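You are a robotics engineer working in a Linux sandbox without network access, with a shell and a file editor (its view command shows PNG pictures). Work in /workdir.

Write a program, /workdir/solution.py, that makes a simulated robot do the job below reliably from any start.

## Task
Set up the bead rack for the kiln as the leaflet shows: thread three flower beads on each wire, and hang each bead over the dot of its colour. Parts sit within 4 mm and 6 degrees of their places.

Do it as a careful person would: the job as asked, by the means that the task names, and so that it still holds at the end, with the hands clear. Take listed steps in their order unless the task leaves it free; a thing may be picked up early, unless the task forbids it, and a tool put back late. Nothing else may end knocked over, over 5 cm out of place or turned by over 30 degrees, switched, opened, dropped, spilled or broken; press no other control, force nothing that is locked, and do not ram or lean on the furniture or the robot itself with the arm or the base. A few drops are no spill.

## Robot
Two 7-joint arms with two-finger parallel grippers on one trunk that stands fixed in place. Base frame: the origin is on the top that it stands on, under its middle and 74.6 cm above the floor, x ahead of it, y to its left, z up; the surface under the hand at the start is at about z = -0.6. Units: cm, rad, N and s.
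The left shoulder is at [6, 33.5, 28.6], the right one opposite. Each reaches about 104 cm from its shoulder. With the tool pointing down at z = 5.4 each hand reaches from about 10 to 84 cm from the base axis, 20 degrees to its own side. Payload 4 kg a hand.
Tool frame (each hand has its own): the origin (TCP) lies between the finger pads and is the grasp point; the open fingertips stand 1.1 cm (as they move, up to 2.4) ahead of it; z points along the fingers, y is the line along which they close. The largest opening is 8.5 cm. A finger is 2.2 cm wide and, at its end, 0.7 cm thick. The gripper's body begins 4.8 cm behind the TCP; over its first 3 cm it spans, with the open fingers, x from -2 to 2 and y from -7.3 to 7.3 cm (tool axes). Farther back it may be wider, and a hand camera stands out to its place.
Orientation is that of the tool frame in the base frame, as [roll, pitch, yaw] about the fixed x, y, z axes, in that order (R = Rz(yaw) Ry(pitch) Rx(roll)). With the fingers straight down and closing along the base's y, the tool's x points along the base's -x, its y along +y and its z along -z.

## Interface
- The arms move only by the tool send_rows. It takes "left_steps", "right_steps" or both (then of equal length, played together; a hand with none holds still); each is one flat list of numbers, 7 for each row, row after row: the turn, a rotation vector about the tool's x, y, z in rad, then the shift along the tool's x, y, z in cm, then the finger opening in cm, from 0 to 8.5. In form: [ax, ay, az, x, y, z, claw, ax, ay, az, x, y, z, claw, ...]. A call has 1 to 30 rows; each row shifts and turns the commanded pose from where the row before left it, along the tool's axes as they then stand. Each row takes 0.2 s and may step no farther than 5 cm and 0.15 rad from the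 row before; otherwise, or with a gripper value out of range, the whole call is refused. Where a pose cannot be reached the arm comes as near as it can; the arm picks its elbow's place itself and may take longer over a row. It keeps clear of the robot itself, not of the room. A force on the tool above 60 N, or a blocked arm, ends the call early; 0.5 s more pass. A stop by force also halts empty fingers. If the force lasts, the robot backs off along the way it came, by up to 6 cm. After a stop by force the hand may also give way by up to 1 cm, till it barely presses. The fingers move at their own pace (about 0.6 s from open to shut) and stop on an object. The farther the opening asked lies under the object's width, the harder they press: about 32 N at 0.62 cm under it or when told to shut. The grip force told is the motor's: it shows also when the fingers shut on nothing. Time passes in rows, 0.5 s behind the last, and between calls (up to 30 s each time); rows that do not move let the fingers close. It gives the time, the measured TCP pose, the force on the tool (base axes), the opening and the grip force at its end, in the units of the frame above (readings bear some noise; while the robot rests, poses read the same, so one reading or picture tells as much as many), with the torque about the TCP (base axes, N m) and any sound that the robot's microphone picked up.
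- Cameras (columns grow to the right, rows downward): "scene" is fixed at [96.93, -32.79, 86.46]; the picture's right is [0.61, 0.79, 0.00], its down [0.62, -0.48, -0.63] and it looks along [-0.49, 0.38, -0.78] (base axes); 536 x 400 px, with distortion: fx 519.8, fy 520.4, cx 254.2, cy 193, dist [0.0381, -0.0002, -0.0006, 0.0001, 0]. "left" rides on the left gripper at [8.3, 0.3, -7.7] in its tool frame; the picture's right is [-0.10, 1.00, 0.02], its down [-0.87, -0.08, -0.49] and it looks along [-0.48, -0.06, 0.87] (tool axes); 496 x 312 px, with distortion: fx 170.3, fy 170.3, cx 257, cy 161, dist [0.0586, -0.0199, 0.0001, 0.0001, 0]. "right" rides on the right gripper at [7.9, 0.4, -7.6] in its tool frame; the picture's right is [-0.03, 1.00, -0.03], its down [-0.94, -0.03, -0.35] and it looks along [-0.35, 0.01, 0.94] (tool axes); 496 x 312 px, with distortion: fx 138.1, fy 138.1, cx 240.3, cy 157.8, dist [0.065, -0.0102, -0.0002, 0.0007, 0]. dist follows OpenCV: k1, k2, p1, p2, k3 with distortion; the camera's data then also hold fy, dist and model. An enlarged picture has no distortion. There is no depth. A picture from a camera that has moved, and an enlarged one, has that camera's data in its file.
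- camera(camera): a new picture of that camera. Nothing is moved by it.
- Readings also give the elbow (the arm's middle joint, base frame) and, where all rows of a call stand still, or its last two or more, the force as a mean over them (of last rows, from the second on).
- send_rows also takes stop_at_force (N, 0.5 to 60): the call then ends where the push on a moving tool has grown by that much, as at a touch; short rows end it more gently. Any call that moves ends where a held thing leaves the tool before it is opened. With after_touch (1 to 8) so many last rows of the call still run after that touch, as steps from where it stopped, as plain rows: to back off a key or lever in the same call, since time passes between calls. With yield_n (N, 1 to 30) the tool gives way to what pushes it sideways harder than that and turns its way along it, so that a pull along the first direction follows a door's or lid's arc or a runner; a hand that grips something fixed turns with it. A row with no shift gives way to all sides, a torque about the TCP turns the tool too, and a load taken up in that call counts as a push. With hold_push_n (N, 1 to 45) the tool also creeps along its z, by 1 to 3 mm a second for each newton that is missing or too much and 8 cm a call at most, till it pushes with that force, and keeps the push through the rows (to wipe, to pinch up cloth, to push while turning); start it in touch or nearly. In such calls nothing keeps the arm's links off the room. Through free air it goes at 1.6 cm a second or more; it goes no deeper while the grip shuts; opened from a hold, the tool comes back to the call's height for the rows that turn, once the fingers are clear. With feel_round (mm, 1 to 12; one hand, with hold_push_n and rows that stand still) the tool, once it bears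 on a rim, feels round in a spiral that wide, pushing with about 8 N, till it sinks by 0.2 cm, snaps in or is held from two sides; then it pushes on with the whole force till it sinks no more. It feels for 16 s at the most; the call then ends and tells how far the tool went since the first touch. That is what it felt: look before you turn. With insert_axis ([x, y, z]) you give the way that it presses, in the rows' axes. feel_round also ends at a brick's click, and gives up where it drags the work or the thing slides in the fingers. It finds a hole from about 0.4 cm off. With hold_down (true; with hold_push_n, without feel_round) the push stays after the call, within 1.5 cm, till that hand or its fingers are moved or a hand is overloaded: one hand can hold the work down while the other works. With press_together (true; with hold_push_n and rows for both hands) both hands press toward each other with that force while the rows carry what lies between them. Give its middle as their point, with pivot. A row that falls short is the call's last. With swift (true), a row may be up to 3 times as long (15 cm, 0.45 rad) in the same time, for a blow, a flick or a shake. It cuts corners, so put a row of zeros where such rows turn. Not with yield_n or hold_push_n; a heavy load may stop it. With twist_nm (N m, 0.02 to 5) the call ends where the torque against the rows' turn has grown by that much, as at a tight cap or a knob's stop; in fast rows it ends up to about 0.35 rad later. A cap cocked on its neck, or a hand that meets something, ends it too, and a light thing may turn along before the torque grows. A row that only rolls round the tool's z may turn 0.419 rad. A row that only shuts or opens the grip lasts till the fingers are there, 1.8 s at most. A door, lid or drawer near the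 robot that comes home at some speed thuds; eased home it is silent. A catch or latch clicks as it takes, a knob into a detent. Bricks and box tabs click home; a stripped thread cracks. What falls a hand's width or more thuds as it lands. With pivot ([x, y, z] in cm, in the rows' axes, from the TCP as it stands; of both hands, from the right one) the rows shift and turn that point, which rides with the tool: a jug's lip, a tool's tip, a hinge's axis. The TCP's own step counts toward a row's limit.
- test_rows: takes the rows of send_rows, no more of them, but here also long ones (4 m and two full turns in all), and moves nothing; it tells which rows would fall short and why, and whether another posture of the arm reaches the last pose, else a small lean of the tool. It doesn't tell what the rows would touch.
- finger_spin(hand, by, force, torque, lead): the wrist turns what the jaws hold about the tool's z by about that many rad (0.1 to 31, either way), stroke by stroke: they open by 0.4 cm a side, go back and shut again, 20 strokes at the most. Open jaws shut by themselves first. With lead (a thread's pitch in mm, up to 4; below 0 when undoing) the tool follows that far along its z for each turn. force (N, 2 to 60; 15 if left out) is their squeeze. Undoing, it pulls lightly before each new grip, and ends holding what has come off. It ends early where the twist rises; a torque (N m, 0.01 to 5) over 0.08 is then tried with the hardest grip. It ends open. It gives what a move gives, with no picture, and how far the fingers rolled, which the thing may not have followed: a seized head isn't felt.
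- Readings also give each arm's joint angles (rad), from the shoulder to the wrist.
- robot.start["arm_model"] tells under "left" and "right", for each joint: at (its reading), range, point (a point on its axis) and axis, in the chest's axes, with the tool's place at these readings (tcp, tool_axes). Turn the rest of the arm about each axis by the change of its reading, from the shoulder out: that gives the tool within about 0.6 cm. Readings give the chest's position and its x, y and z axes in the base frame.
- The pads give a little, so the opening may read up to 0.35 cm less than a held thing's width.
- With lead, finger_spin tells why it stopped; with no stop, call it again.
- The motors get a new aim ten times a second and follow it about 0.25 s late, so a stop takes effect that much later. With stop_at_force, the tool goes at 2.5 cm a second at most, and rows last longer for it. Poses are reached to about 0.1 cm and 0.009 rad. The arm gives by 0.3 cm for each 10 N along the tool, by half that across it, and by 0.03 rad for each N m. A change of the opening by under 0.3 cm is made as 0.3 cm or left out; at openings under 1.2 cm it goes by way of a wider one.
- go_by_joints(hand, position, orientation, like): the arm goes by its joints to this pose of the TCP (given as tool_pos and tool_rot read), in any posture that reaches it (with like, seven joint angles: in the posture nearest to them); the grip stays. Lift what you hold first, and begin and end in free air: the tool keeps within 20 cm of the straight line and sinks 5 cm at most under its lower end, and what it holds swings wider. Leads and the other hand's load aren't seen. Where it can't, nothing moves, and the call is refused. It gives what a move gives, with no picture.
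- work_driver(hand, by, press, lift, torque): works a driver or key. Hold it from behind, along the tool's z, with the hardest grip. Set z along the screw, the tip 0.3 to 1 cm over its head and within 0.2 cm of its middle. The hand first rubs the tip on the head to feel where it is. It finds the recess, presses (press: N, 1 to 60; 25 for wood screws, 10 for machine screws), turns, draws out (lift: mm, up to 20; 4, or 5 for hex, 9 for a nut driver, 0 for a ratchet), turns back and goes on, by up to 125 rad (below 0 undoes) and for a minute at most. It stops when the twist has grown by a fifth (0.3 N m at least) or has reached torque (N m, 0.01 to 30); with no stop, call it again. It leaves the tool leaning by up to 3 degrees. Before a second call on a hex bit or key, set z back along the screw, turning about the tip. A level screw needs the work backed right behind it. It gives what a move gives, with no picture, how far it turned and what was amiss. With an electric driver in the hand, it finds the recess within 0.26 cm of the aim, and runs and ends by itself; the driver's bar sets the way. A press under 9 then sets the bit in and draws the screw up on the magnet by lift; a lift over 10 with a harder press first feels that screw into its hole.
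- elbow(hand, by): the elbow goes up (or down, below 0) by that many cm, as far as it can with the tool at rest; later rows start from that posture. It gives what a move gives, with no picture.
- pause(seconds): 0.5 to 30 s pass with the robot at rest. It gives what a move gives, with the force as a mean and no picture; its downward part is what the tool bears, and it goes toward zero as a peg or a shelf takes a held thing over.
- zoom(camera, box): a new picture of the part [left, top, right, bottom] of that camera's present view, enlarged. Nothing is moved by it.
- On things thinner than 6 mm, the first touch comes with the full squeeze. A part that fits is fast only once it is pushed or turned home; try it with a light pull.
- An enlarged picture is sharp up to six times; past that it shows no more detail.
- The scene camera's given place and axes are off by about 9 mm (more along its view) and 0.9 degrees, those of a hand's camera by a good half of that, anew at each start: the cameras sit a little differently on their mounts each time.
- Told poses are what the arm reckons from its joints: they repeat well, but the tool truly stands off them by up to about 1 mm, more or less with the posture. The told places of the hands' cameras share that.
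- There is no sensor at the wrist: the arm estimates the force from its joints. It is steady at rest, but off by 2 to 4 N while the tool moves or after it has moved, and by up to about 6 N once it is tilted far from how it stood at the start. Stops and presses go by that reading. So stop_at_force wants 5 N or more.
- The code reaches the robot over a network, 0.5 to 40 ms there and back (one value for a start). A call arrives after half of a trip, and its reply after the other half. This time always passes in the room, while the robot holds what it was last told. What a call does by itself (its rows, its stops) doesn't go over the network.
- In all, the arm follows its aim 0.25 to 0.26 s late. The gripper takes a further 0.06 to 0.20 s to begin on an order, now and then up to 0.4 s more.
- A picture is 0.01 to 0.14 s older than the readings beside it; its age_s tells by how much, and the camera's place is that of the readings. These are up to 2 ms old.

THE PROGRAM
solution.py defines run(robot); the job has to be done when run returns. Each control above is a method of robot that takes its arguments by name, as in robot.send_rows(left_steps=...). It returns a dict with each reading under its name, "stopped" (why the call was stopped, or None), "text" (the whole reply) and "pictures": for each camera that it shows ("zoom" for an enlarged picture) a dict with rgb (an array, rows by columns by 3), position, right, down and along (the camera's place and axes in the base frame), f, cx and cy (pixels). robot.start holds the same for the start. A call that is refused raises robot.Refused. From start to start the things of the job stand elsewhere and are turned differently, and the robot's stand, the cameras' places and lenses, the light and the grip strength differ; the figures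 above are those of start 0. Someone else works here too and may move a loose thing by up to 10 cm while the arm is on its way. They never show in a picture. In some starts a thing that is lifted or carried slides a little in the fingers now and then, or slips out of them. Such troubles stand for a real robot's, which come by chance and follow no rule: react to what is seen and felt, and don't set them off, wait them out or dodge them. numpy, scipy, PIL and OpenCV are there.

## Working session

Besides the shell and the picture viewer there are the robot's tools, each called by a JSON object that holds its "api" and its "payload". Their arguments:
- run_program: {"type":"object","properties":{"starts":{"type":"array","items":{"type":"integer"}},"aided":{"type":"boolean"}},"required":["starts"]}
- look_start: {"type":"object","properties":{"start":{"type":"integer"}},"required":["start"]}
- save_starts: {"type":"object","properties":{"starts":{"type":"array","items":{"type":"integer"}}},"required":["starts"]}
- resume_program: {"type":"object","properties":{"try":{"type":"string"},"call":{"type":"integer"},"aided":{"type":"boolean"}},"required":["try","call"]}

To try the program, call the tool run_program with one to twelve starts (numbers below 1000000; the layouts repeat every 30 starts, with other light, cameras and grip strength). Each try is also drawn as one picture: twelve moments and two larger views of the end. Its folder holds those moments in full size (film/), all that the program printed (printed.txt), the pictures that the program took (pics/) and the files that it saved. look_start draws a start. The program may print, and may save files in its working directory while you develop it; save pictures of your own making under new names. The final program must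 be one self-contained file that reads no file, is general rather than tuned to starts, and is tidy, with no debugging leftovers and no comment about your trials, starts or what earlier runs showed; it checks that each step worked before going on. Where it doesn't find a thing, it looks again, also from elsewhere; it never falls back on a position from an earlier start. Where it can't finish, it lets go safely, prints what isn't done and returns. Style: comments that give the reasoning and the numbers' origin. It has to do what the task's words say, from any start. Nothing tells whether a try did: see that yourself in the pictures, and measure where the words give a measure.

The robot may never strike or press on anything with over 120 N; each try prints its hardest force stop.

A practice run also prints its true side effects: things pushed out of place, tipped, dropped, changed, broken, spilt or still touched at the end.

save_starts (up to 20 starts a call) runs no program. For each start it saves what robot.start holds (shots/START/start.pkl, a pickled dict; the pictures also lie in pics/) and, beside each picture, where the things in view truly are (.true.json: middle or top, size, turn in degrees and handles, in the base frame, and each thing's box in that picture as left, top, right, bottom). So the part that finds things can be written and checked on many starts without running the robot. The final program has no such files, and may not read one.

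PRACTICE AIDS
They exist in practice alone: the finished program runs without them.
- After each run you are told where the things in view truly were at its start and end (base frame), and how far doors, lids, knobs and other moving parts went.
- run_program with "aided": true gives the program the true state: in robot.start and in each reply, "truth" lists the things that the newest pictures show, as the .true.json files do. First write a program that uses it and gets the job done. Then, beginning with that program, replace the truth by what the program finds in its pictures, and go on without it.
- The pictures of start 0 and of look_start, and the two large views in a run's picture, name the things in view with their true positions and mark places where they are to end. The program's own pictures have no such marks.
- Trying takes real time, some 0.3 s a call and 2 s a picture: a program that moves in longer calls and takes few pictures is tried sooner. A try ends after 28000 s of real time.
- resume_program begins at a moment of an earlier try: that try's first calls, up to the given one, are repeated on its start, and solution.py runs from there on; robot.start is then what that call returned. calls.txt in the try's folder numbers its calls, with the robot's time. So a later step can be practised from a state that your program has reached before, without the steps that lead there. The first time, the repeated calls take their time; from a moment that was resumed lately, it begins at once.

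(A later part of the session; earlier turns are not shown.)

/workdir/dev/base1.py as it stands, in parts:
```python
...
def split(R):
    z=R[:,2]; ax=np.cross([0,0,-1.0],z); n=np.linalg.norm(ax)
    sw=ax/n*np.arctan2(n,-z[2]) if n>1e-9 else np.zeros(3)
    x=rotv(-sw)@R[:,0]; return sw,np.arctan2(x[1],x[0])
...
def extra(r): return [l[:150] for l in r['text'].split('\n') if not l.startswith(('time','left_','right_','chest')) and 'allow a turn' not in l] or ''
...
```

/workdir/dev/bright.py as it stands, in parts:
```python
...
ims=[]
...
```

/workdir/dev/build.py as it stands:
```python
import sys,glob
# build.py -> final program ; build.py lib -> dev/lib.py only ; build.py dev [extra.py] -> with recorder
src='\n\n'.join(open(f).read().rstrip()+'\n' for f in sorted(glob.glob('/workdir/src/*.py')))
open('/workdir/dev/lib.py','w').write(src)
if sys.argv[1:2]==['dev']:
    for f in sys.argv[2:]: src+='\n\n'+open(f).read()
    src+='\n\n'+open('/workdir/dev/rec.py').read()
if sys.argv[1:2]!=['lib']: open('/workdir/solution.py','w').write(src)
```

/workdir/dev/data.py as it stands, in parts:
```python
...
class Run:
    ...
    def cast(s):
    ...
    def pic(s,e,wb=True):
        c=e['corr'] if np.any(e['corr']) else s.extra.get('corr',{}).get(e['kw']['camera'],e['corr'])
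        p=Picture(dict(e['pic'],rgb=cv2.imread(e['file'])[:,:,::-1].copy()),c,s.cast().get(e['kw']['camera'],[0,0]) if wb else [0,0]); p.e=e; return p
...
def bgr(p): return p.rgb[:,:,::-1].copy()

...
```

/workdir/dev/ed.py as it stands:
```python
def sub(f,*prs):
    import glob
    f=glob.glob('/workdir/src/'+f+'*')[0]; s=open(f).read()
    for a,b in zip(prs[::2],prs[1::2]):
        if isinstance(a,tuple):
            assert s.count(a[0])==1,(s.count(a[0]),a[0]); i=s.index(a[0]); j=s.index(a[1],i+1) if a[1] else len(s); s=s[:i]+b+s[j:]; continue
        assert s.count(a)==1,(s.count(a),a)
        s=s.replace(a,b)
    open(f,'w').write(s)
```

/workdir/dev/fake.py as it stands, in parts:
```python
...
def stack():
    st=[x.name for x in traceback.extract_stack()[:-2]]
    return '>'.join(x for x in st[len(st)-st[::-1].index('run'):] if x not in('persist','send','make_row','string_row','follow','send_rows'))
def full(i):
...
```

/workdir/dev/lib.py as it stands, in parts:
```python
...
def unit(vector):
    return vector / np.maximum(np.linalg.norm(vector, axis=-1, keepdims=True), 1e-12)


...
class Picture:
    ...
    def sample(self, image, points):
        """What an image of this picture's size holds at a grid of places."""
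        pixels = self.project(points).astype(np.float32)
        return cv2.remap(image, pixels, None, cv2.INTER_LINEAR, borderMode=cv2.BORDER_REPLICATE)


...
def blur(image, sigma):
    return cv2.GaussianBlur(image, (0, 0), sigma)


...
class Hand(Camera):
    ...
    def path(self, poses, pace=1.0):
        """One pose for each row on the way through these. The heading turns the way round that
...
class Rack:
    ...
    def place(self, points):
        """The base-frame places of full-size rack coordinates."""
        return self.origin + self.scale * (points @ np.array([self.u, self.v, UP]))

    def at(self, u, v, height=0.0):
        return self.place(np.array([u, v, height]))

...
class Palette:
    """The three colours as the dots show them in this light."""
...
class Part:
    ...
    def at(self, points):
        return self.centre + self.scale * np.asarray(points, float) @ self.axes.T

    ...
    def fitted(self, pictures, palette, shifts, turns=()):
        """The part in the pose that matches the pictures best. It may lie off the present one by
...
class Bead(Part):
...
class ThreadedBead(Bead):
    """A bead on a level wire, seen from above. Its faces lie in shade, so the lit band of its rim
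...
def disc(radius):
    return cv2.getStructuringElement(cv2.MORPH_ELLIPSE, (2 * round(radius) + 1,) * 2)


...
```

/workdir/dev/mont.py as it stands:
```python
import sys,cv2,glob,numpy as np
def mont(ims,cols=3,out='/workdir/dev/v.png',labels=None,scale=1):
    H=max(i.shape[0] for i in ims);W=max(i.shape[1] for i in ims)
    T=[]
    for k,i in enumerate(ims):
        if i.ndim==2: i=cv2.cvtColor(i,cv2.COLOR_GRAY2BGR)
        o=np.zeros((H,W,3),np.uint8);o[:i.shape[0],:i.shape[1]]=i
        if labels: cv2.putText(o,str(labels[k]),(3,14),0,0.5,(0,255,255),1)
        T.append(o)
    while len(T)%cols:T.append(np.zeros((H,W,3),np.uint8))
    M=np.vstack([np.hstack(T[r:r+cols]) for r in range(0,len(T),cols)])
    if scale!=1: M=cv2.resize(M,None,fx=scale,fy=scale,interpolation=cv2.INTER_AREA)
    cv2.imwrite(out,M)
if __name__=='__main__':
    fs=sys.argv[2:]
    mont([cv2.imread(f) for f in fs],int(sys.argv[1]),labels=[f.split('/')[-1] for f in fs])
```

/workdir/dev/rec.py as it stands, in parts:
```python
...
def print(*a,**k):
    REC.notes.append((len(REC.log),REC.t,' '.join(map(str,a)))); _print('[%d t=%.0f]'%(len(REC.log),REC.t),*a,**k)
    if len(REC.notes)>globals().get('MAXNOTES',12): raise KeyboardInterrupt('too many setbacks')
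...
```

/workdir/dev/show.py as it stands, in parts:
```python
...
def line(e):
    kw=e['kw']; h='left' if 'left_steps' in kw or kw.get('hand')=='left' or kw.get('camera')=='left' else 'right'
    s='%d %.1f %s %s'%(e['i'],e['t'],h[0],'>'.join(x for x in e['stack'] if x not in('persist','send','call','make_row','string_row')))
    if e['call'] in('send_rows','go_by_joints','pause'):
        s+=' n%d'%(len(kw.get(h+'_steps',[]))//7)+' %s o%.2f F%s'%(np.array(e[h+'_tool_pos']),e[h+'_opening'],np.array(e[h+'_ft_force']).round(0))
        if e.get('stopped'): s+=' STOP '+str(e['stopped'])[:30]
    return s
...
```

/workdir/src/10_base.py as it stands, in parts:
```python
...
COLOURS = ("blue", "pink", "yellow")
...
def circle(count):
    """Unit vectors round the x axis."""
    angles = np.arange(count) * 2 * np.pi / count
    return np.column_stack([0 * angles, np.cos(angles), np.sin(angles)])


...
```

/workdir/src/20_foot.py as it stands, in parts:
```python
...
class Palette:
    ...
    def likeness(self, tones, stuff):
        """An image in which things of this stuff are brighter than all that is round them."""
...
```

View /workdir/dev/v.png

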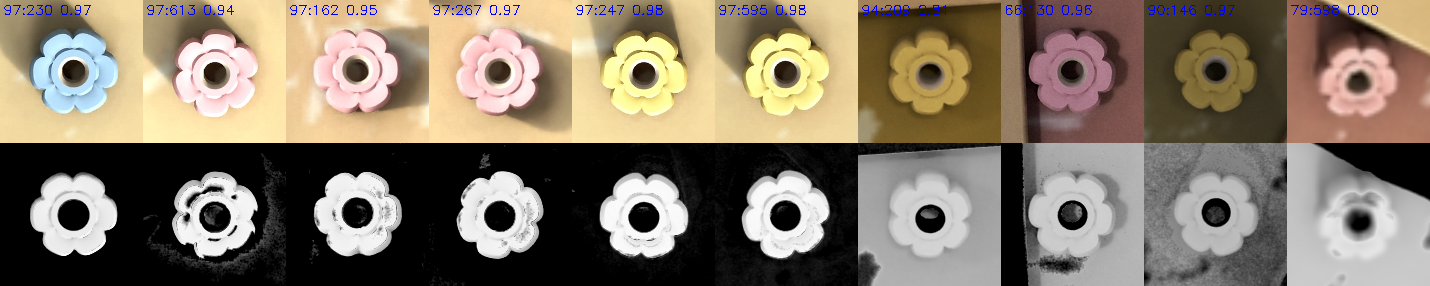

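```bash
cd /workdir/dev; cat > t.py <<'E'
from ed import sub
sub('30',('            around = np.sort(','            kernel = '),'''            # It has to stand out all round, but for one neighbour. A strip of bench goes on both ways.
            ring = np.array([shift(image, spoke[1:] * 2.1 / step, order=0, mode="nearest")
                             for spoke in circle(24)])
            around = np.maximum(np.sort(ring, axis=0)[-6], np.minimum(ring[:12], ring[12:]).max(0))
''')
E
python3 t.py; python3 build.py lib; python3 spotcheck.py 019 02 > /tmp/spot.txt; grep " s " /tmp/spot.txt | python3 -c "
import sys
for l in sys.stdin:
    w=l.split(); t=[x for x in w[5:] if x[0]!='!']; f=[x for x in w[5:] if x[0]=='!']
    print(w[0],w[3],w[4],t[-2:],f[:2],end=' | ')
" | tr -d "',"; echo; grep -v " s " /tmp/spot.txt | awk '{split($4,a,"/"); if(a[1]!=a[2]) print}' | cut -c1-100; grep "^79" /tmp/spot.txt | cut -c1-110 | head -10; python3 refit.py Bead,ThreadedBead 019 02
```

```text
15 9/9 n=48 [b.74 p.74] [!p.58 !y.51] | 16 9/9 n=27 [b.72 b.69] [!y.37 !y.35] | 18 9/9 n=13 [b.69 y.55] [!y.72 !y.60] | 2 9/9 n=17 [b.77 b.76] [!y.45 !y.44] | 20 9/9 n=25 [b.84 b.77] [!y.46 !y.41] | 22 9/9 n=10 [b.81 b.76] [!y.50] | 23 8/9 n=13 [b.79 b.72] [!p.30 !p.27] | 27 9/9 n=18 [b.73 b.73] [!p.77 !p.74] | 3 8/9 n=14 [b.75 b.56] [!y.54 !y.52] | 7 7/8 n=13 [b.86 b.79] [!y.47 !y.36] | 60 9/9 n=20 [b.69 b.58] [!y.34 !y.26] | 61 9/9 n=44 [y.59 y.46] [!y.57 !y.56] | 65 2/9 n=22 [y.89 b.78] [!p.92 !p.92] | 66 8/8 n=11 [b.77 p.38] [!y.29 !p.29] | 67 9/9 n=15 [b.71 p.36] [!p.79 !p.31] | 68 9/9 n=21 [b.71 b.71] [!p.67 !y.55] | 70 9/9 n=22 [b.80 y.56] [!y.53 !y.46] | 71 9/9 n=11 [b.73 y.72] [!y.63 !y.23] | 72 8/9 n=21 [b.77 y.74] [!y.81 !y.50] | 73 9/9 n=13 [b.80 p.69] [!y.49 !p.24] | 74 8/9 n=26 [b.74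 p.42] [!p.94 !y.86] | 77 9/9 n=17 [b.79 b.78] [!y.49 !y.42] | 79 8/9 n=23 [b.79 b.74] [!p.68 !p.67] | 81 8/9 n=22 [p.63 p.62] [!p.61 !b.53] | 84 9/9 n=18 [y.81 y.75] [!y.56 !y.53] | 85 9/9 n=12 [b.76 b.76] [!y.45 !p.36] | 86 9/9 n=39 [b.78 b.75] [!y.45 !y.42] | 88 9/9 n=20 [b.77 b.73] [!y.50 !p.47] | 89 9/9 n=36 [b.84 b.74] [!p.85 !p.67] | 90 9/9 n=48 [b.85 b.81] [!p.49 !y.46] | 94 9/9 n=10 [b.75 y.42] [!y.45] | 97 8/9 n=10 [b.77 b.76] [!y.38 !p.31] | 98 9/9 n=22 [b.73 b.70] [!p.66 !p.62] | 99 9/9 n=14 [b.82 b.79] [!y.36 !p.35] | 
68 656 r 0/1 n=7 !p.77 !b.76 !b.55 !y.41 !p.38 !y.38 !y.22
68 698 r 0/1 n=2 !p.58 !b.44
68 701 r 0/1 n=5 !p.55 !b.44 !p.22 !y.22 !y.21
79 117 s 8/9 n=23 y.92 y.91 y.90 p.86 p.85 b.80 b.79 b.74 !p.68 !p.67 !y.50 !y.50 !y.47 !p.46
79 280 l 0/0 n=4 !y.39 !p.38 !y.29 !p.23
79 283 l 1/1 n=1 b.71
79 288 r 2/2 n=11 p.82 b.80 !p.77 !y.54 !b.42 !p.42 !p.38 !p.30 !y.26 !p.21 !p.21
79 459 l 0/0 n=5 !y.62 !y.56 !y.48 !p.45 !y.40
79 496 l 1/1 n=1 b.70
79 501 r 2/2 n=9 p.82 !p.81 b.79 !y.55 !b.43 !p.40 !p.31 !p.29 !y.26
79 593 r 3/3 n=3 p.80 b.78 p.78
79 598 l 2/2 n=2 y.84 p.20
79 614 l 1/1 n=2 y.89 !y.45
('Bead', 'expect_bead') 174 match old [0.3  0.78 0.95] new [0.48 0.91 0.96] err old [0.14 0.24 0.34] new [0.16 0.25 0.33]
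     weakest ['68:642 y 0.48', '68:258 p 0.88', '2:481 y 0.91'] worst ['20:433 y 0.33', '2:481 y 0.32', '74:429 y 0.30']
('Bead', 'has_arrived') 105 match old [0.5  0.61 0.96] new [0.51 0.7  0.96] err old [0.13 0.22 0.28] new [0.14 0.21 0.31]
     weakest ['98:564 p 0.51', '98:373 p 0.59', '98:261 p 0.69'] worst ['94:418 y 0.31', '86:377 y 0.31', '97:324 p 0.24']
('Bead', 'inspect') FALSE ['22:340 p 0.98>1.00', '79:919 p 0.80>0.81', '79:932 p 0.81>0.81', '79:1151 p 0.62>0.78', '79:444 p 0.57>0.75', '79:1043 p 0.57>0.73']
('Bead', 'inspect') 495 match old [0.69 0.81 0.96] new [0.73 0.88 0.99] err old [0.08 0.2  0.35] new [0.08 0.18 0.35]
     weakest ['72:173 y 0.73', '74:127 p 0.76', '65:142 b 0.78'] worst ['65:212 y 0.35', '74:127 p 0.27', '3:220 b 0.25']
('Bead', 'settled') FALSE ['22:340 p 0.98>0.99']
('Bead', 'settled') 465 match old [0.71 0.8  0.96] new [0.78 0.89 0.99] err old [0.07 0.16 0.21] new [0.07 0.16 0.22]
     weakest ['65:142 b 0.78', '15:163 b 0.80', '84:183 y 0.81'] worst ['15:211 p 0.22', '85:471 y 0.20', '3:148 y 0.19']
('Bead', 'take') FALSE ['22:343 p 1.00>1.00', '79:1163 p 0.31>0.33', '79:912 p 0.33>0.31', '79:925 p 0.26>0.27', '79:935 p 0.27>0.25', '72:365 y 0.42>0.22']
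('Bead', 'take') 464 match old [0.33 0.68 0.95] new [0.39 0.87 1.  ] err old [0.08 0.17 0.64] new [0.08 0.16 0.63]
     weakest ['74:640 y 0.39', '74:580 y 0.39', '74:620 y 0.41'] worst ['74:516 p 0.63', '61:211 b 0.29', '70:192 b 0.28']
('Bead', 'thread') 281 match old [0.57 0.63 0.91] new [0.72 0.81 0.98] err old [0.08 0.17 0.29] new [0.07 0.15 0.25]
     weakest ['98:256 p 0.72', '94:249 y 0.75', '98:368 p 0.78'] worst ['99:529 y 0.25', '98:256 p 0.20', '20:414 b 0.18']
('ThreadedBead', 'beads_on') FALSE ['90:377 y 0.17>0.28', '60:749 y 0.18>0.19', '90:377 p 0.17>0.18', '90:377 b 0.11>0.14']
('ThreadedBead', 'beads_on') 1688 match old [0.38 0.65 0.98] new [0.42 0.81 0.99] err old [0.04 0.14 0.46] new [0.04 0.14 0.44]
     weakest ['98:626 y 0.42', '98:662 p 0.44', '98:659 p 0.44'] worst ['98:662 p 0.44', '98:439 p 0.35', '98:463 p 0.32']
```

```bash
cd /workdir/dev; cat > lk.py <<'E'
# lk.py RUN colour i j .. : picture and likeness
from data import *
r=Run(sys.argv[1]); print(r.cast(),r.pal.hues); ims=[]
for a in sys.argv[2:]:
    if a in COLOURS: c=a; continue
    p=r.pic(r.log[int(a)-1]); L=r.pal.likeness(p.tones,c); ims.append(np.vstack([bgr(p),np.dstack([np.clip(L*48,0,255)]*3).astype(np.uint8)]))
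cv2.imwrite('v.png',np.hstack(ims))
E
python3 lk.py 021_start98 pink 662 564 yellow 626
```

```text
{'left': array([0.04754409, 0.08729041]), 'right': array([0.04754409, 0.13014756]), 'scene': array([0.04754409, 0.10871898])} {'blue': array([-0.38774833, -0.7416153 ]), 'pink': array([ 0.26349436, -0.1784784 ]), 'yellow': array([0.06520957, 0.65923828])}
```

View /workdir/dev/v.png

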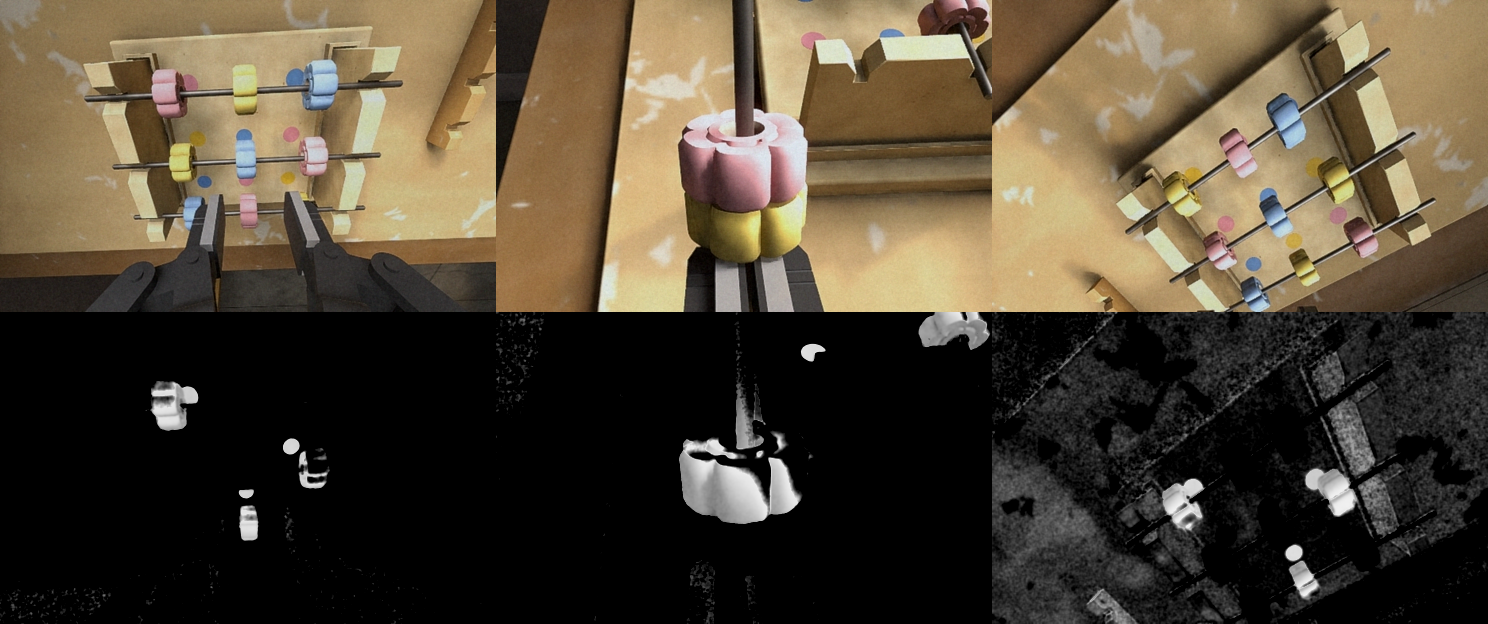

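```bash
cd /workdir/dev; cat > band.py <<'E'
# band.py : caches rgb samples of threaded beads' bands and of the wood round them -> /tmp/band.pkl
import os; os.environ['OMP_NUM_THREADS']='1'
from data import *
from multiprocessing import Pool
def one(name):
    r=Run(name); C=r.cast(); out={c:[] for c in(*COLOURS,'wood')}
    for f in r.extra['fits']:
        if f['b'][0]=='ThreadedBead' and f['b'][5]>.35:
            b=Bead(*f['b'][1:5]); e=r.log[f['pics'][0]-1]; p=r.pic(e); T=np.array([t['centre'] for t in e['truth'] if 'flower' in t['name']]); b.centre=T[np.linalg.norm(T-b.centre,axis=1).argmin()]
            n=unit((p.eye-b.centre)@b.axes*[0,1,1]); fl=np.cross(b.AXIS,n); a=np.linspace(-.8,.8,12)[:,None]; im=blur(np.float32(p.rgb),.7)
            out[b.stuff].append(p.sample(im,b.at(np.stack([1.3*(np.cos(a)*n+np.sin(a)*fl)+x*b.AXIS for x in(-.3,0,.3)]))).reshape(-1,3))
            out['wood'].append(p.sample(im,r.rack.place(np.array([[s*8+d,v,8.2] for s in(-1,1) for d in(-.3,.3) for v in(-6.4,-3,-2,2,3,6.4)])[None]))[0])
    return name,{k:np.vstack(v) for k,v in out.items() if v},C['left'],r.pal.__dict__
names=[os.path.basename(d) for p in('019','02') for d in sorted(glob.glob('/workdir/runs/%s*'%p))]
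with Pool(2) as P: pickle.dump(P.map(one,names),open('/tmp/band.pkl','wb'))
E
python3 band.py; cat > t2.py <<'E'
import pickle,numpy as np,cv2
from lib import *
O=[o for o in pickle.load(open('/tmp/band.pkl','rb')) if o[1]]; M=np.float32([[0.3, 1, 0.5], [0.55, -1, 0.5], [0.15, 0, -1]]); ims=[]
O.sort(key=lambda o:-np.percentile(o[1]['pink'][:,1],97))
for name,S,cast,pal in O[:8]:
    col=[]
    for c in('pink','yellow'):
        im=np.full((220,200,3),255,np.uint8); T=np.array(Palette.TELLING[c]); T=T/((pal['hues'][c]-pal['grey'])@T)
        for d in(0,.2,.55): cv2.line(im,(0,int(170-d*130)),(200,int(170-d*130)),(200,200,200))
        for k,cl in(('wood',(0,120,0)),(c,(0,0,255))):
            v=S[k]; d=((np.log(v+6)@M)[:,1:]-cast)@T
            for x,y in zip(v[:,1]-55,170-d*130): cv2.circle(im,(int(x),int(y)),0,cl)
        cv2.putText(im,name[9:]+c[0],(3,214),0,.45,(0,0,0)); im[:,0]=0; im[-8:,145]=0; col.append(im)
    ims.append(np.vstack(col))
cv2.imwrite('v.png',np.hstack(ims))
E
python3 t2.py
```

```text
(no output)
```

View /workdir/dev/v.png

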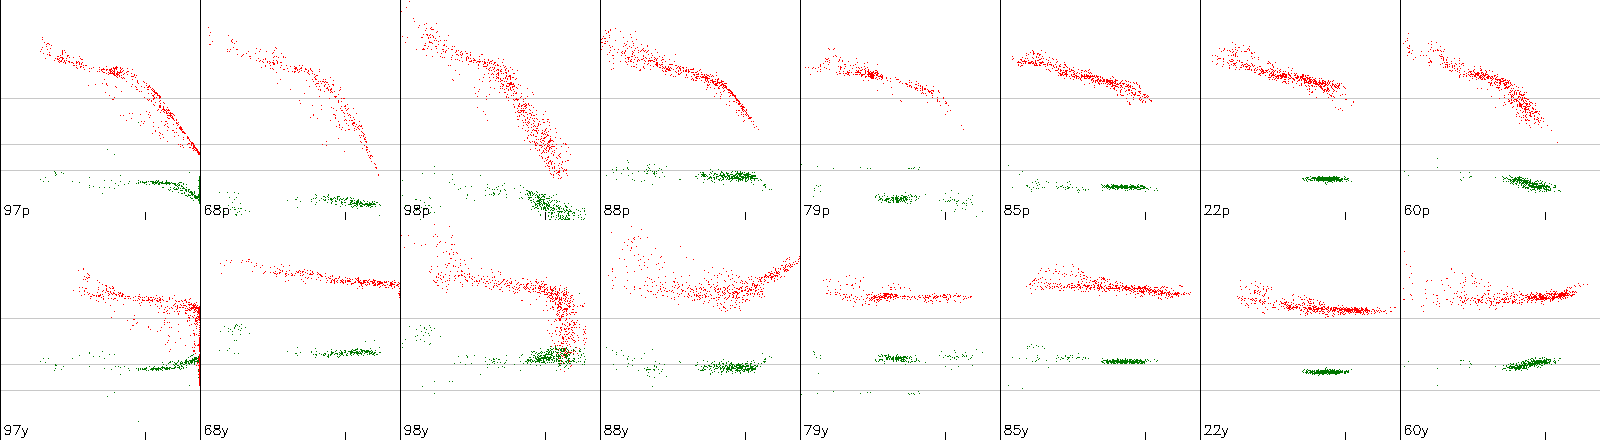

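```bash
cd /workdir/dev; cat > tbfit.py <<'E'
import os; os.environ['OMP_NUM_THREADS']='1'; os.environ['OPENBLAS_NUM_THREADS']='1'
from data import *
import lib
from multiprocessing import Pool
np.set_printoptions(precision=2,suppress=True,linewidth=200)
M=np.float32([[0.3, 1, 0.5], [0.55, -1, 0.5], [0.15, 0, -1]])
def variant(gain,lo=5.1,w=.3,off=0.,add=0.,close=0):
    def lk(s,tones,c):
        mix=np.divide(s.TELLING[c],(s.hues[c]-s.grey)@s.TELLING[c]); d=tones[...,1:]@np.float32(mix); g=np.clip((tones[...,0]-lo)/w,0,1)
        d=d+gain*g*np.maximum(d+np.float32(s.grey@mix)-off,0); k=np.clip((d-.2)/.35,0,1)
        if close: k=cv2.morphologyEx(k,cv2.MORPH_CLOSE,disc(close))
        return 1.5*(tones[...,0]-2)*(k+add)
    return lk
V={'none':variant(0),'g2':variant(2),'g3o':variant(3,off=.05),'g5o':variant(5,off=.08),'g3o+':variant(3,off=.05,add=.5),'0+':variant(0,add=1.),'g3o++':variant(3,off=.05,add=1.)}
def one(a):
    name,ex=a; r=Run(name); C=r.cast(); out=[]
    for f in [f for f in r.extra['fits'] if f['b'][0]=='ThreadedBead' and f['b'][5]>.35][:(99 if name[9:] in('98','97') else 24)]:
        e=r.log[f['pics'][0]-1]; p=r.pic(e); p.tones=np.log(blur(np.minimum(np.float32(p.rgb)*ex,255)*(.9 if ex>1 else 1),.7)+6)@M-np.float32([0,*C['left']])
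        T=np.array([t['centre'] for t in e['truth'] if 'flower' in t['name']]); c=T[np.linalg.norm(T-f['b'][3],axis=1).argmin()]; g=ThreadedBead(*f['a'][1:5]); row=[]
        for k,v in V.items():
            Palette.likeness=v; n=g.fitted([p],r.pal,f['shifts']); row.append((n.match,abs((n.centre-c)@g.axis)))
        out.append((name[9:],ex,g.stuff,row))
    return out
if __name__=='__main__':
  A=[('021_start98',1),('021_start97',1),('020_start68',1),('020_start60',1)]+[(n,x) for n in('021_start88','021_start85','021_start79','019_start22','020_start70','021_start94') for x in(1,1.4)]
  with Pool(2) as P: O=sum(P.map(one,A,1),[])
  for nm,S in(('98',[o for o in O if o[0]=='98']),('other',[o for o in O if o[0]!='98' and o[1]==1]),('x1.4',[o for o in O if o[1]>1])):
    print(nm)
    for j,k in enumerate(V): print('  %-6s'%k,'  '.join('%s m%.2f e%.2f/%.2f/%.2f'%(c[0],(X:=np.array([o[3][j] for o in S if o[2]==c]))[:,0].min(),X[:,1].mean(),np.percentile(X[:,1],90),X[:,1].max()) for c in COLOURS))
E
time python3 tbfit.py
```

```text
98
  none   b m0.74 e0.08/0.15/0.20  p m0.44 e0.11/0.32/0.44  y m0.42 e0.60/0.14/11.13
  g2     b m0.88 e0.07/0.14/0.16  p m0.46 e0.05/0.09/0.16  y m0.65 e0.04/0.08/0.09
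  g3o    b m0.88 e0.07/0.14/0.15  p m0.51 e0.05/0.08/0.16  y m0.61 e0.04/0.08/0.10
  g5o    b m0.84 e0.07/0.14/0.15  p m0.57 e0.05/0.08/0.11  y m0.59 e0.05/0.09/0.12
  g3o+   b m0.92 e0.07/0.13/0.16  p m0.55 e0.05/0.09/0.13  y m0.66 e0.04/0.08/0.10
  0+     b m0.82 e0.07/0.14/0.16  p m0.58 e1.61/9.33/9.44  y m0.59 e0.89/0.13/8.82
  g3o++  b m0.91 e0.06/0.13/0.16  p m0.79 e0.93/0.11/9.33  y m0.71 e0.05/0.09/0.11
other
  none   b m0.79 e0.07/0.14/0.24  p m0.46 e0.06/0.12/0.19  y m0.42 e0.07/0.12/0.19
  g2     b m0.88 e0.06/0.12/0.24  p m0.89 e0.05/0.10/0.19  y m0.65 e0.06/0.10/0.16
  g3o    b m0.88 e0.06/0.11/0.24  p m0.89 e0.05/0.10/0.19  y m0.51 e0.06/0.10/0.16
  g5o    b m0.88 e0.06/0.12/0.24  p m0.89 e0.05/0.10/0.19  y m0.55 e0.06/0.10/0.31
  g3o+   b m0.88 e0.06/0.11/0.24  p m0.90 e0.05/0.10/0.19  y m0.62 e0.06/0.10/0.16
  0+     b m0.87 e0.06/0.13/0.22  p m0.71 e0.11/0.12/4.47  y m0.59 e0.18/0.12/9.11
  g3o++  b m0.89 e0.06/0.11/0.21  p m0.91 e0.05/0.10/0.19  y m0.71 e0.06/0.10/0.16
x1.4
  none   b m0.82 e0.06/0.14/0.25  p m0.40 e0.07/0.15/0.41  y m0.79 e0.06/0.12/0.18
  g2     b m0.64 e0.05/0.11/0.16  p m0.53 e0.06/0.12/0.18  y m0.42 e0.18/0.13/4.34
  g3o    b m0.61 e0.05/0.11/0.17  p m0.54 e0.06/0.11/0.18  y m0.44 e0.18/0.13/4.34
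  g5o    b m0.58 e0.05/0.10/0.15  p m0.55 e0.06/0.11/0.18  y m0.42 e0.18/0.13/4.35
  g3o+   b m0.61 e0.05/0.10/0.16  p m0.58 e0.06/0.11/0.18  y m0.35 e0.18/0.13/4.41
  0+     b m0.87 e0.06/0.14/0.24  p m0.45 e0.20/0.17/6.58  y m0.86 e0.06/0.12/0.17
  g3o++  b m0.61 e0.05/0.11/0.16  p m0.60 e0.06/0.11/0.17  y m0.38 e0.18/0.12/4.33
real	0m36.781s
user	1m10.744s
sys	0m0.442s
```

```bash
cd /workdir && ls && wc -l src/*
```

```text
dev
pics
runs
shots
solution.py
src
start0
   224 src/10_base.py
   233 src/15_hand.py
   149 src/20_foot.py
   392 src/30_things.py
   339 src/40_bench.py
   676 src/50_job.py
  2013 total
```

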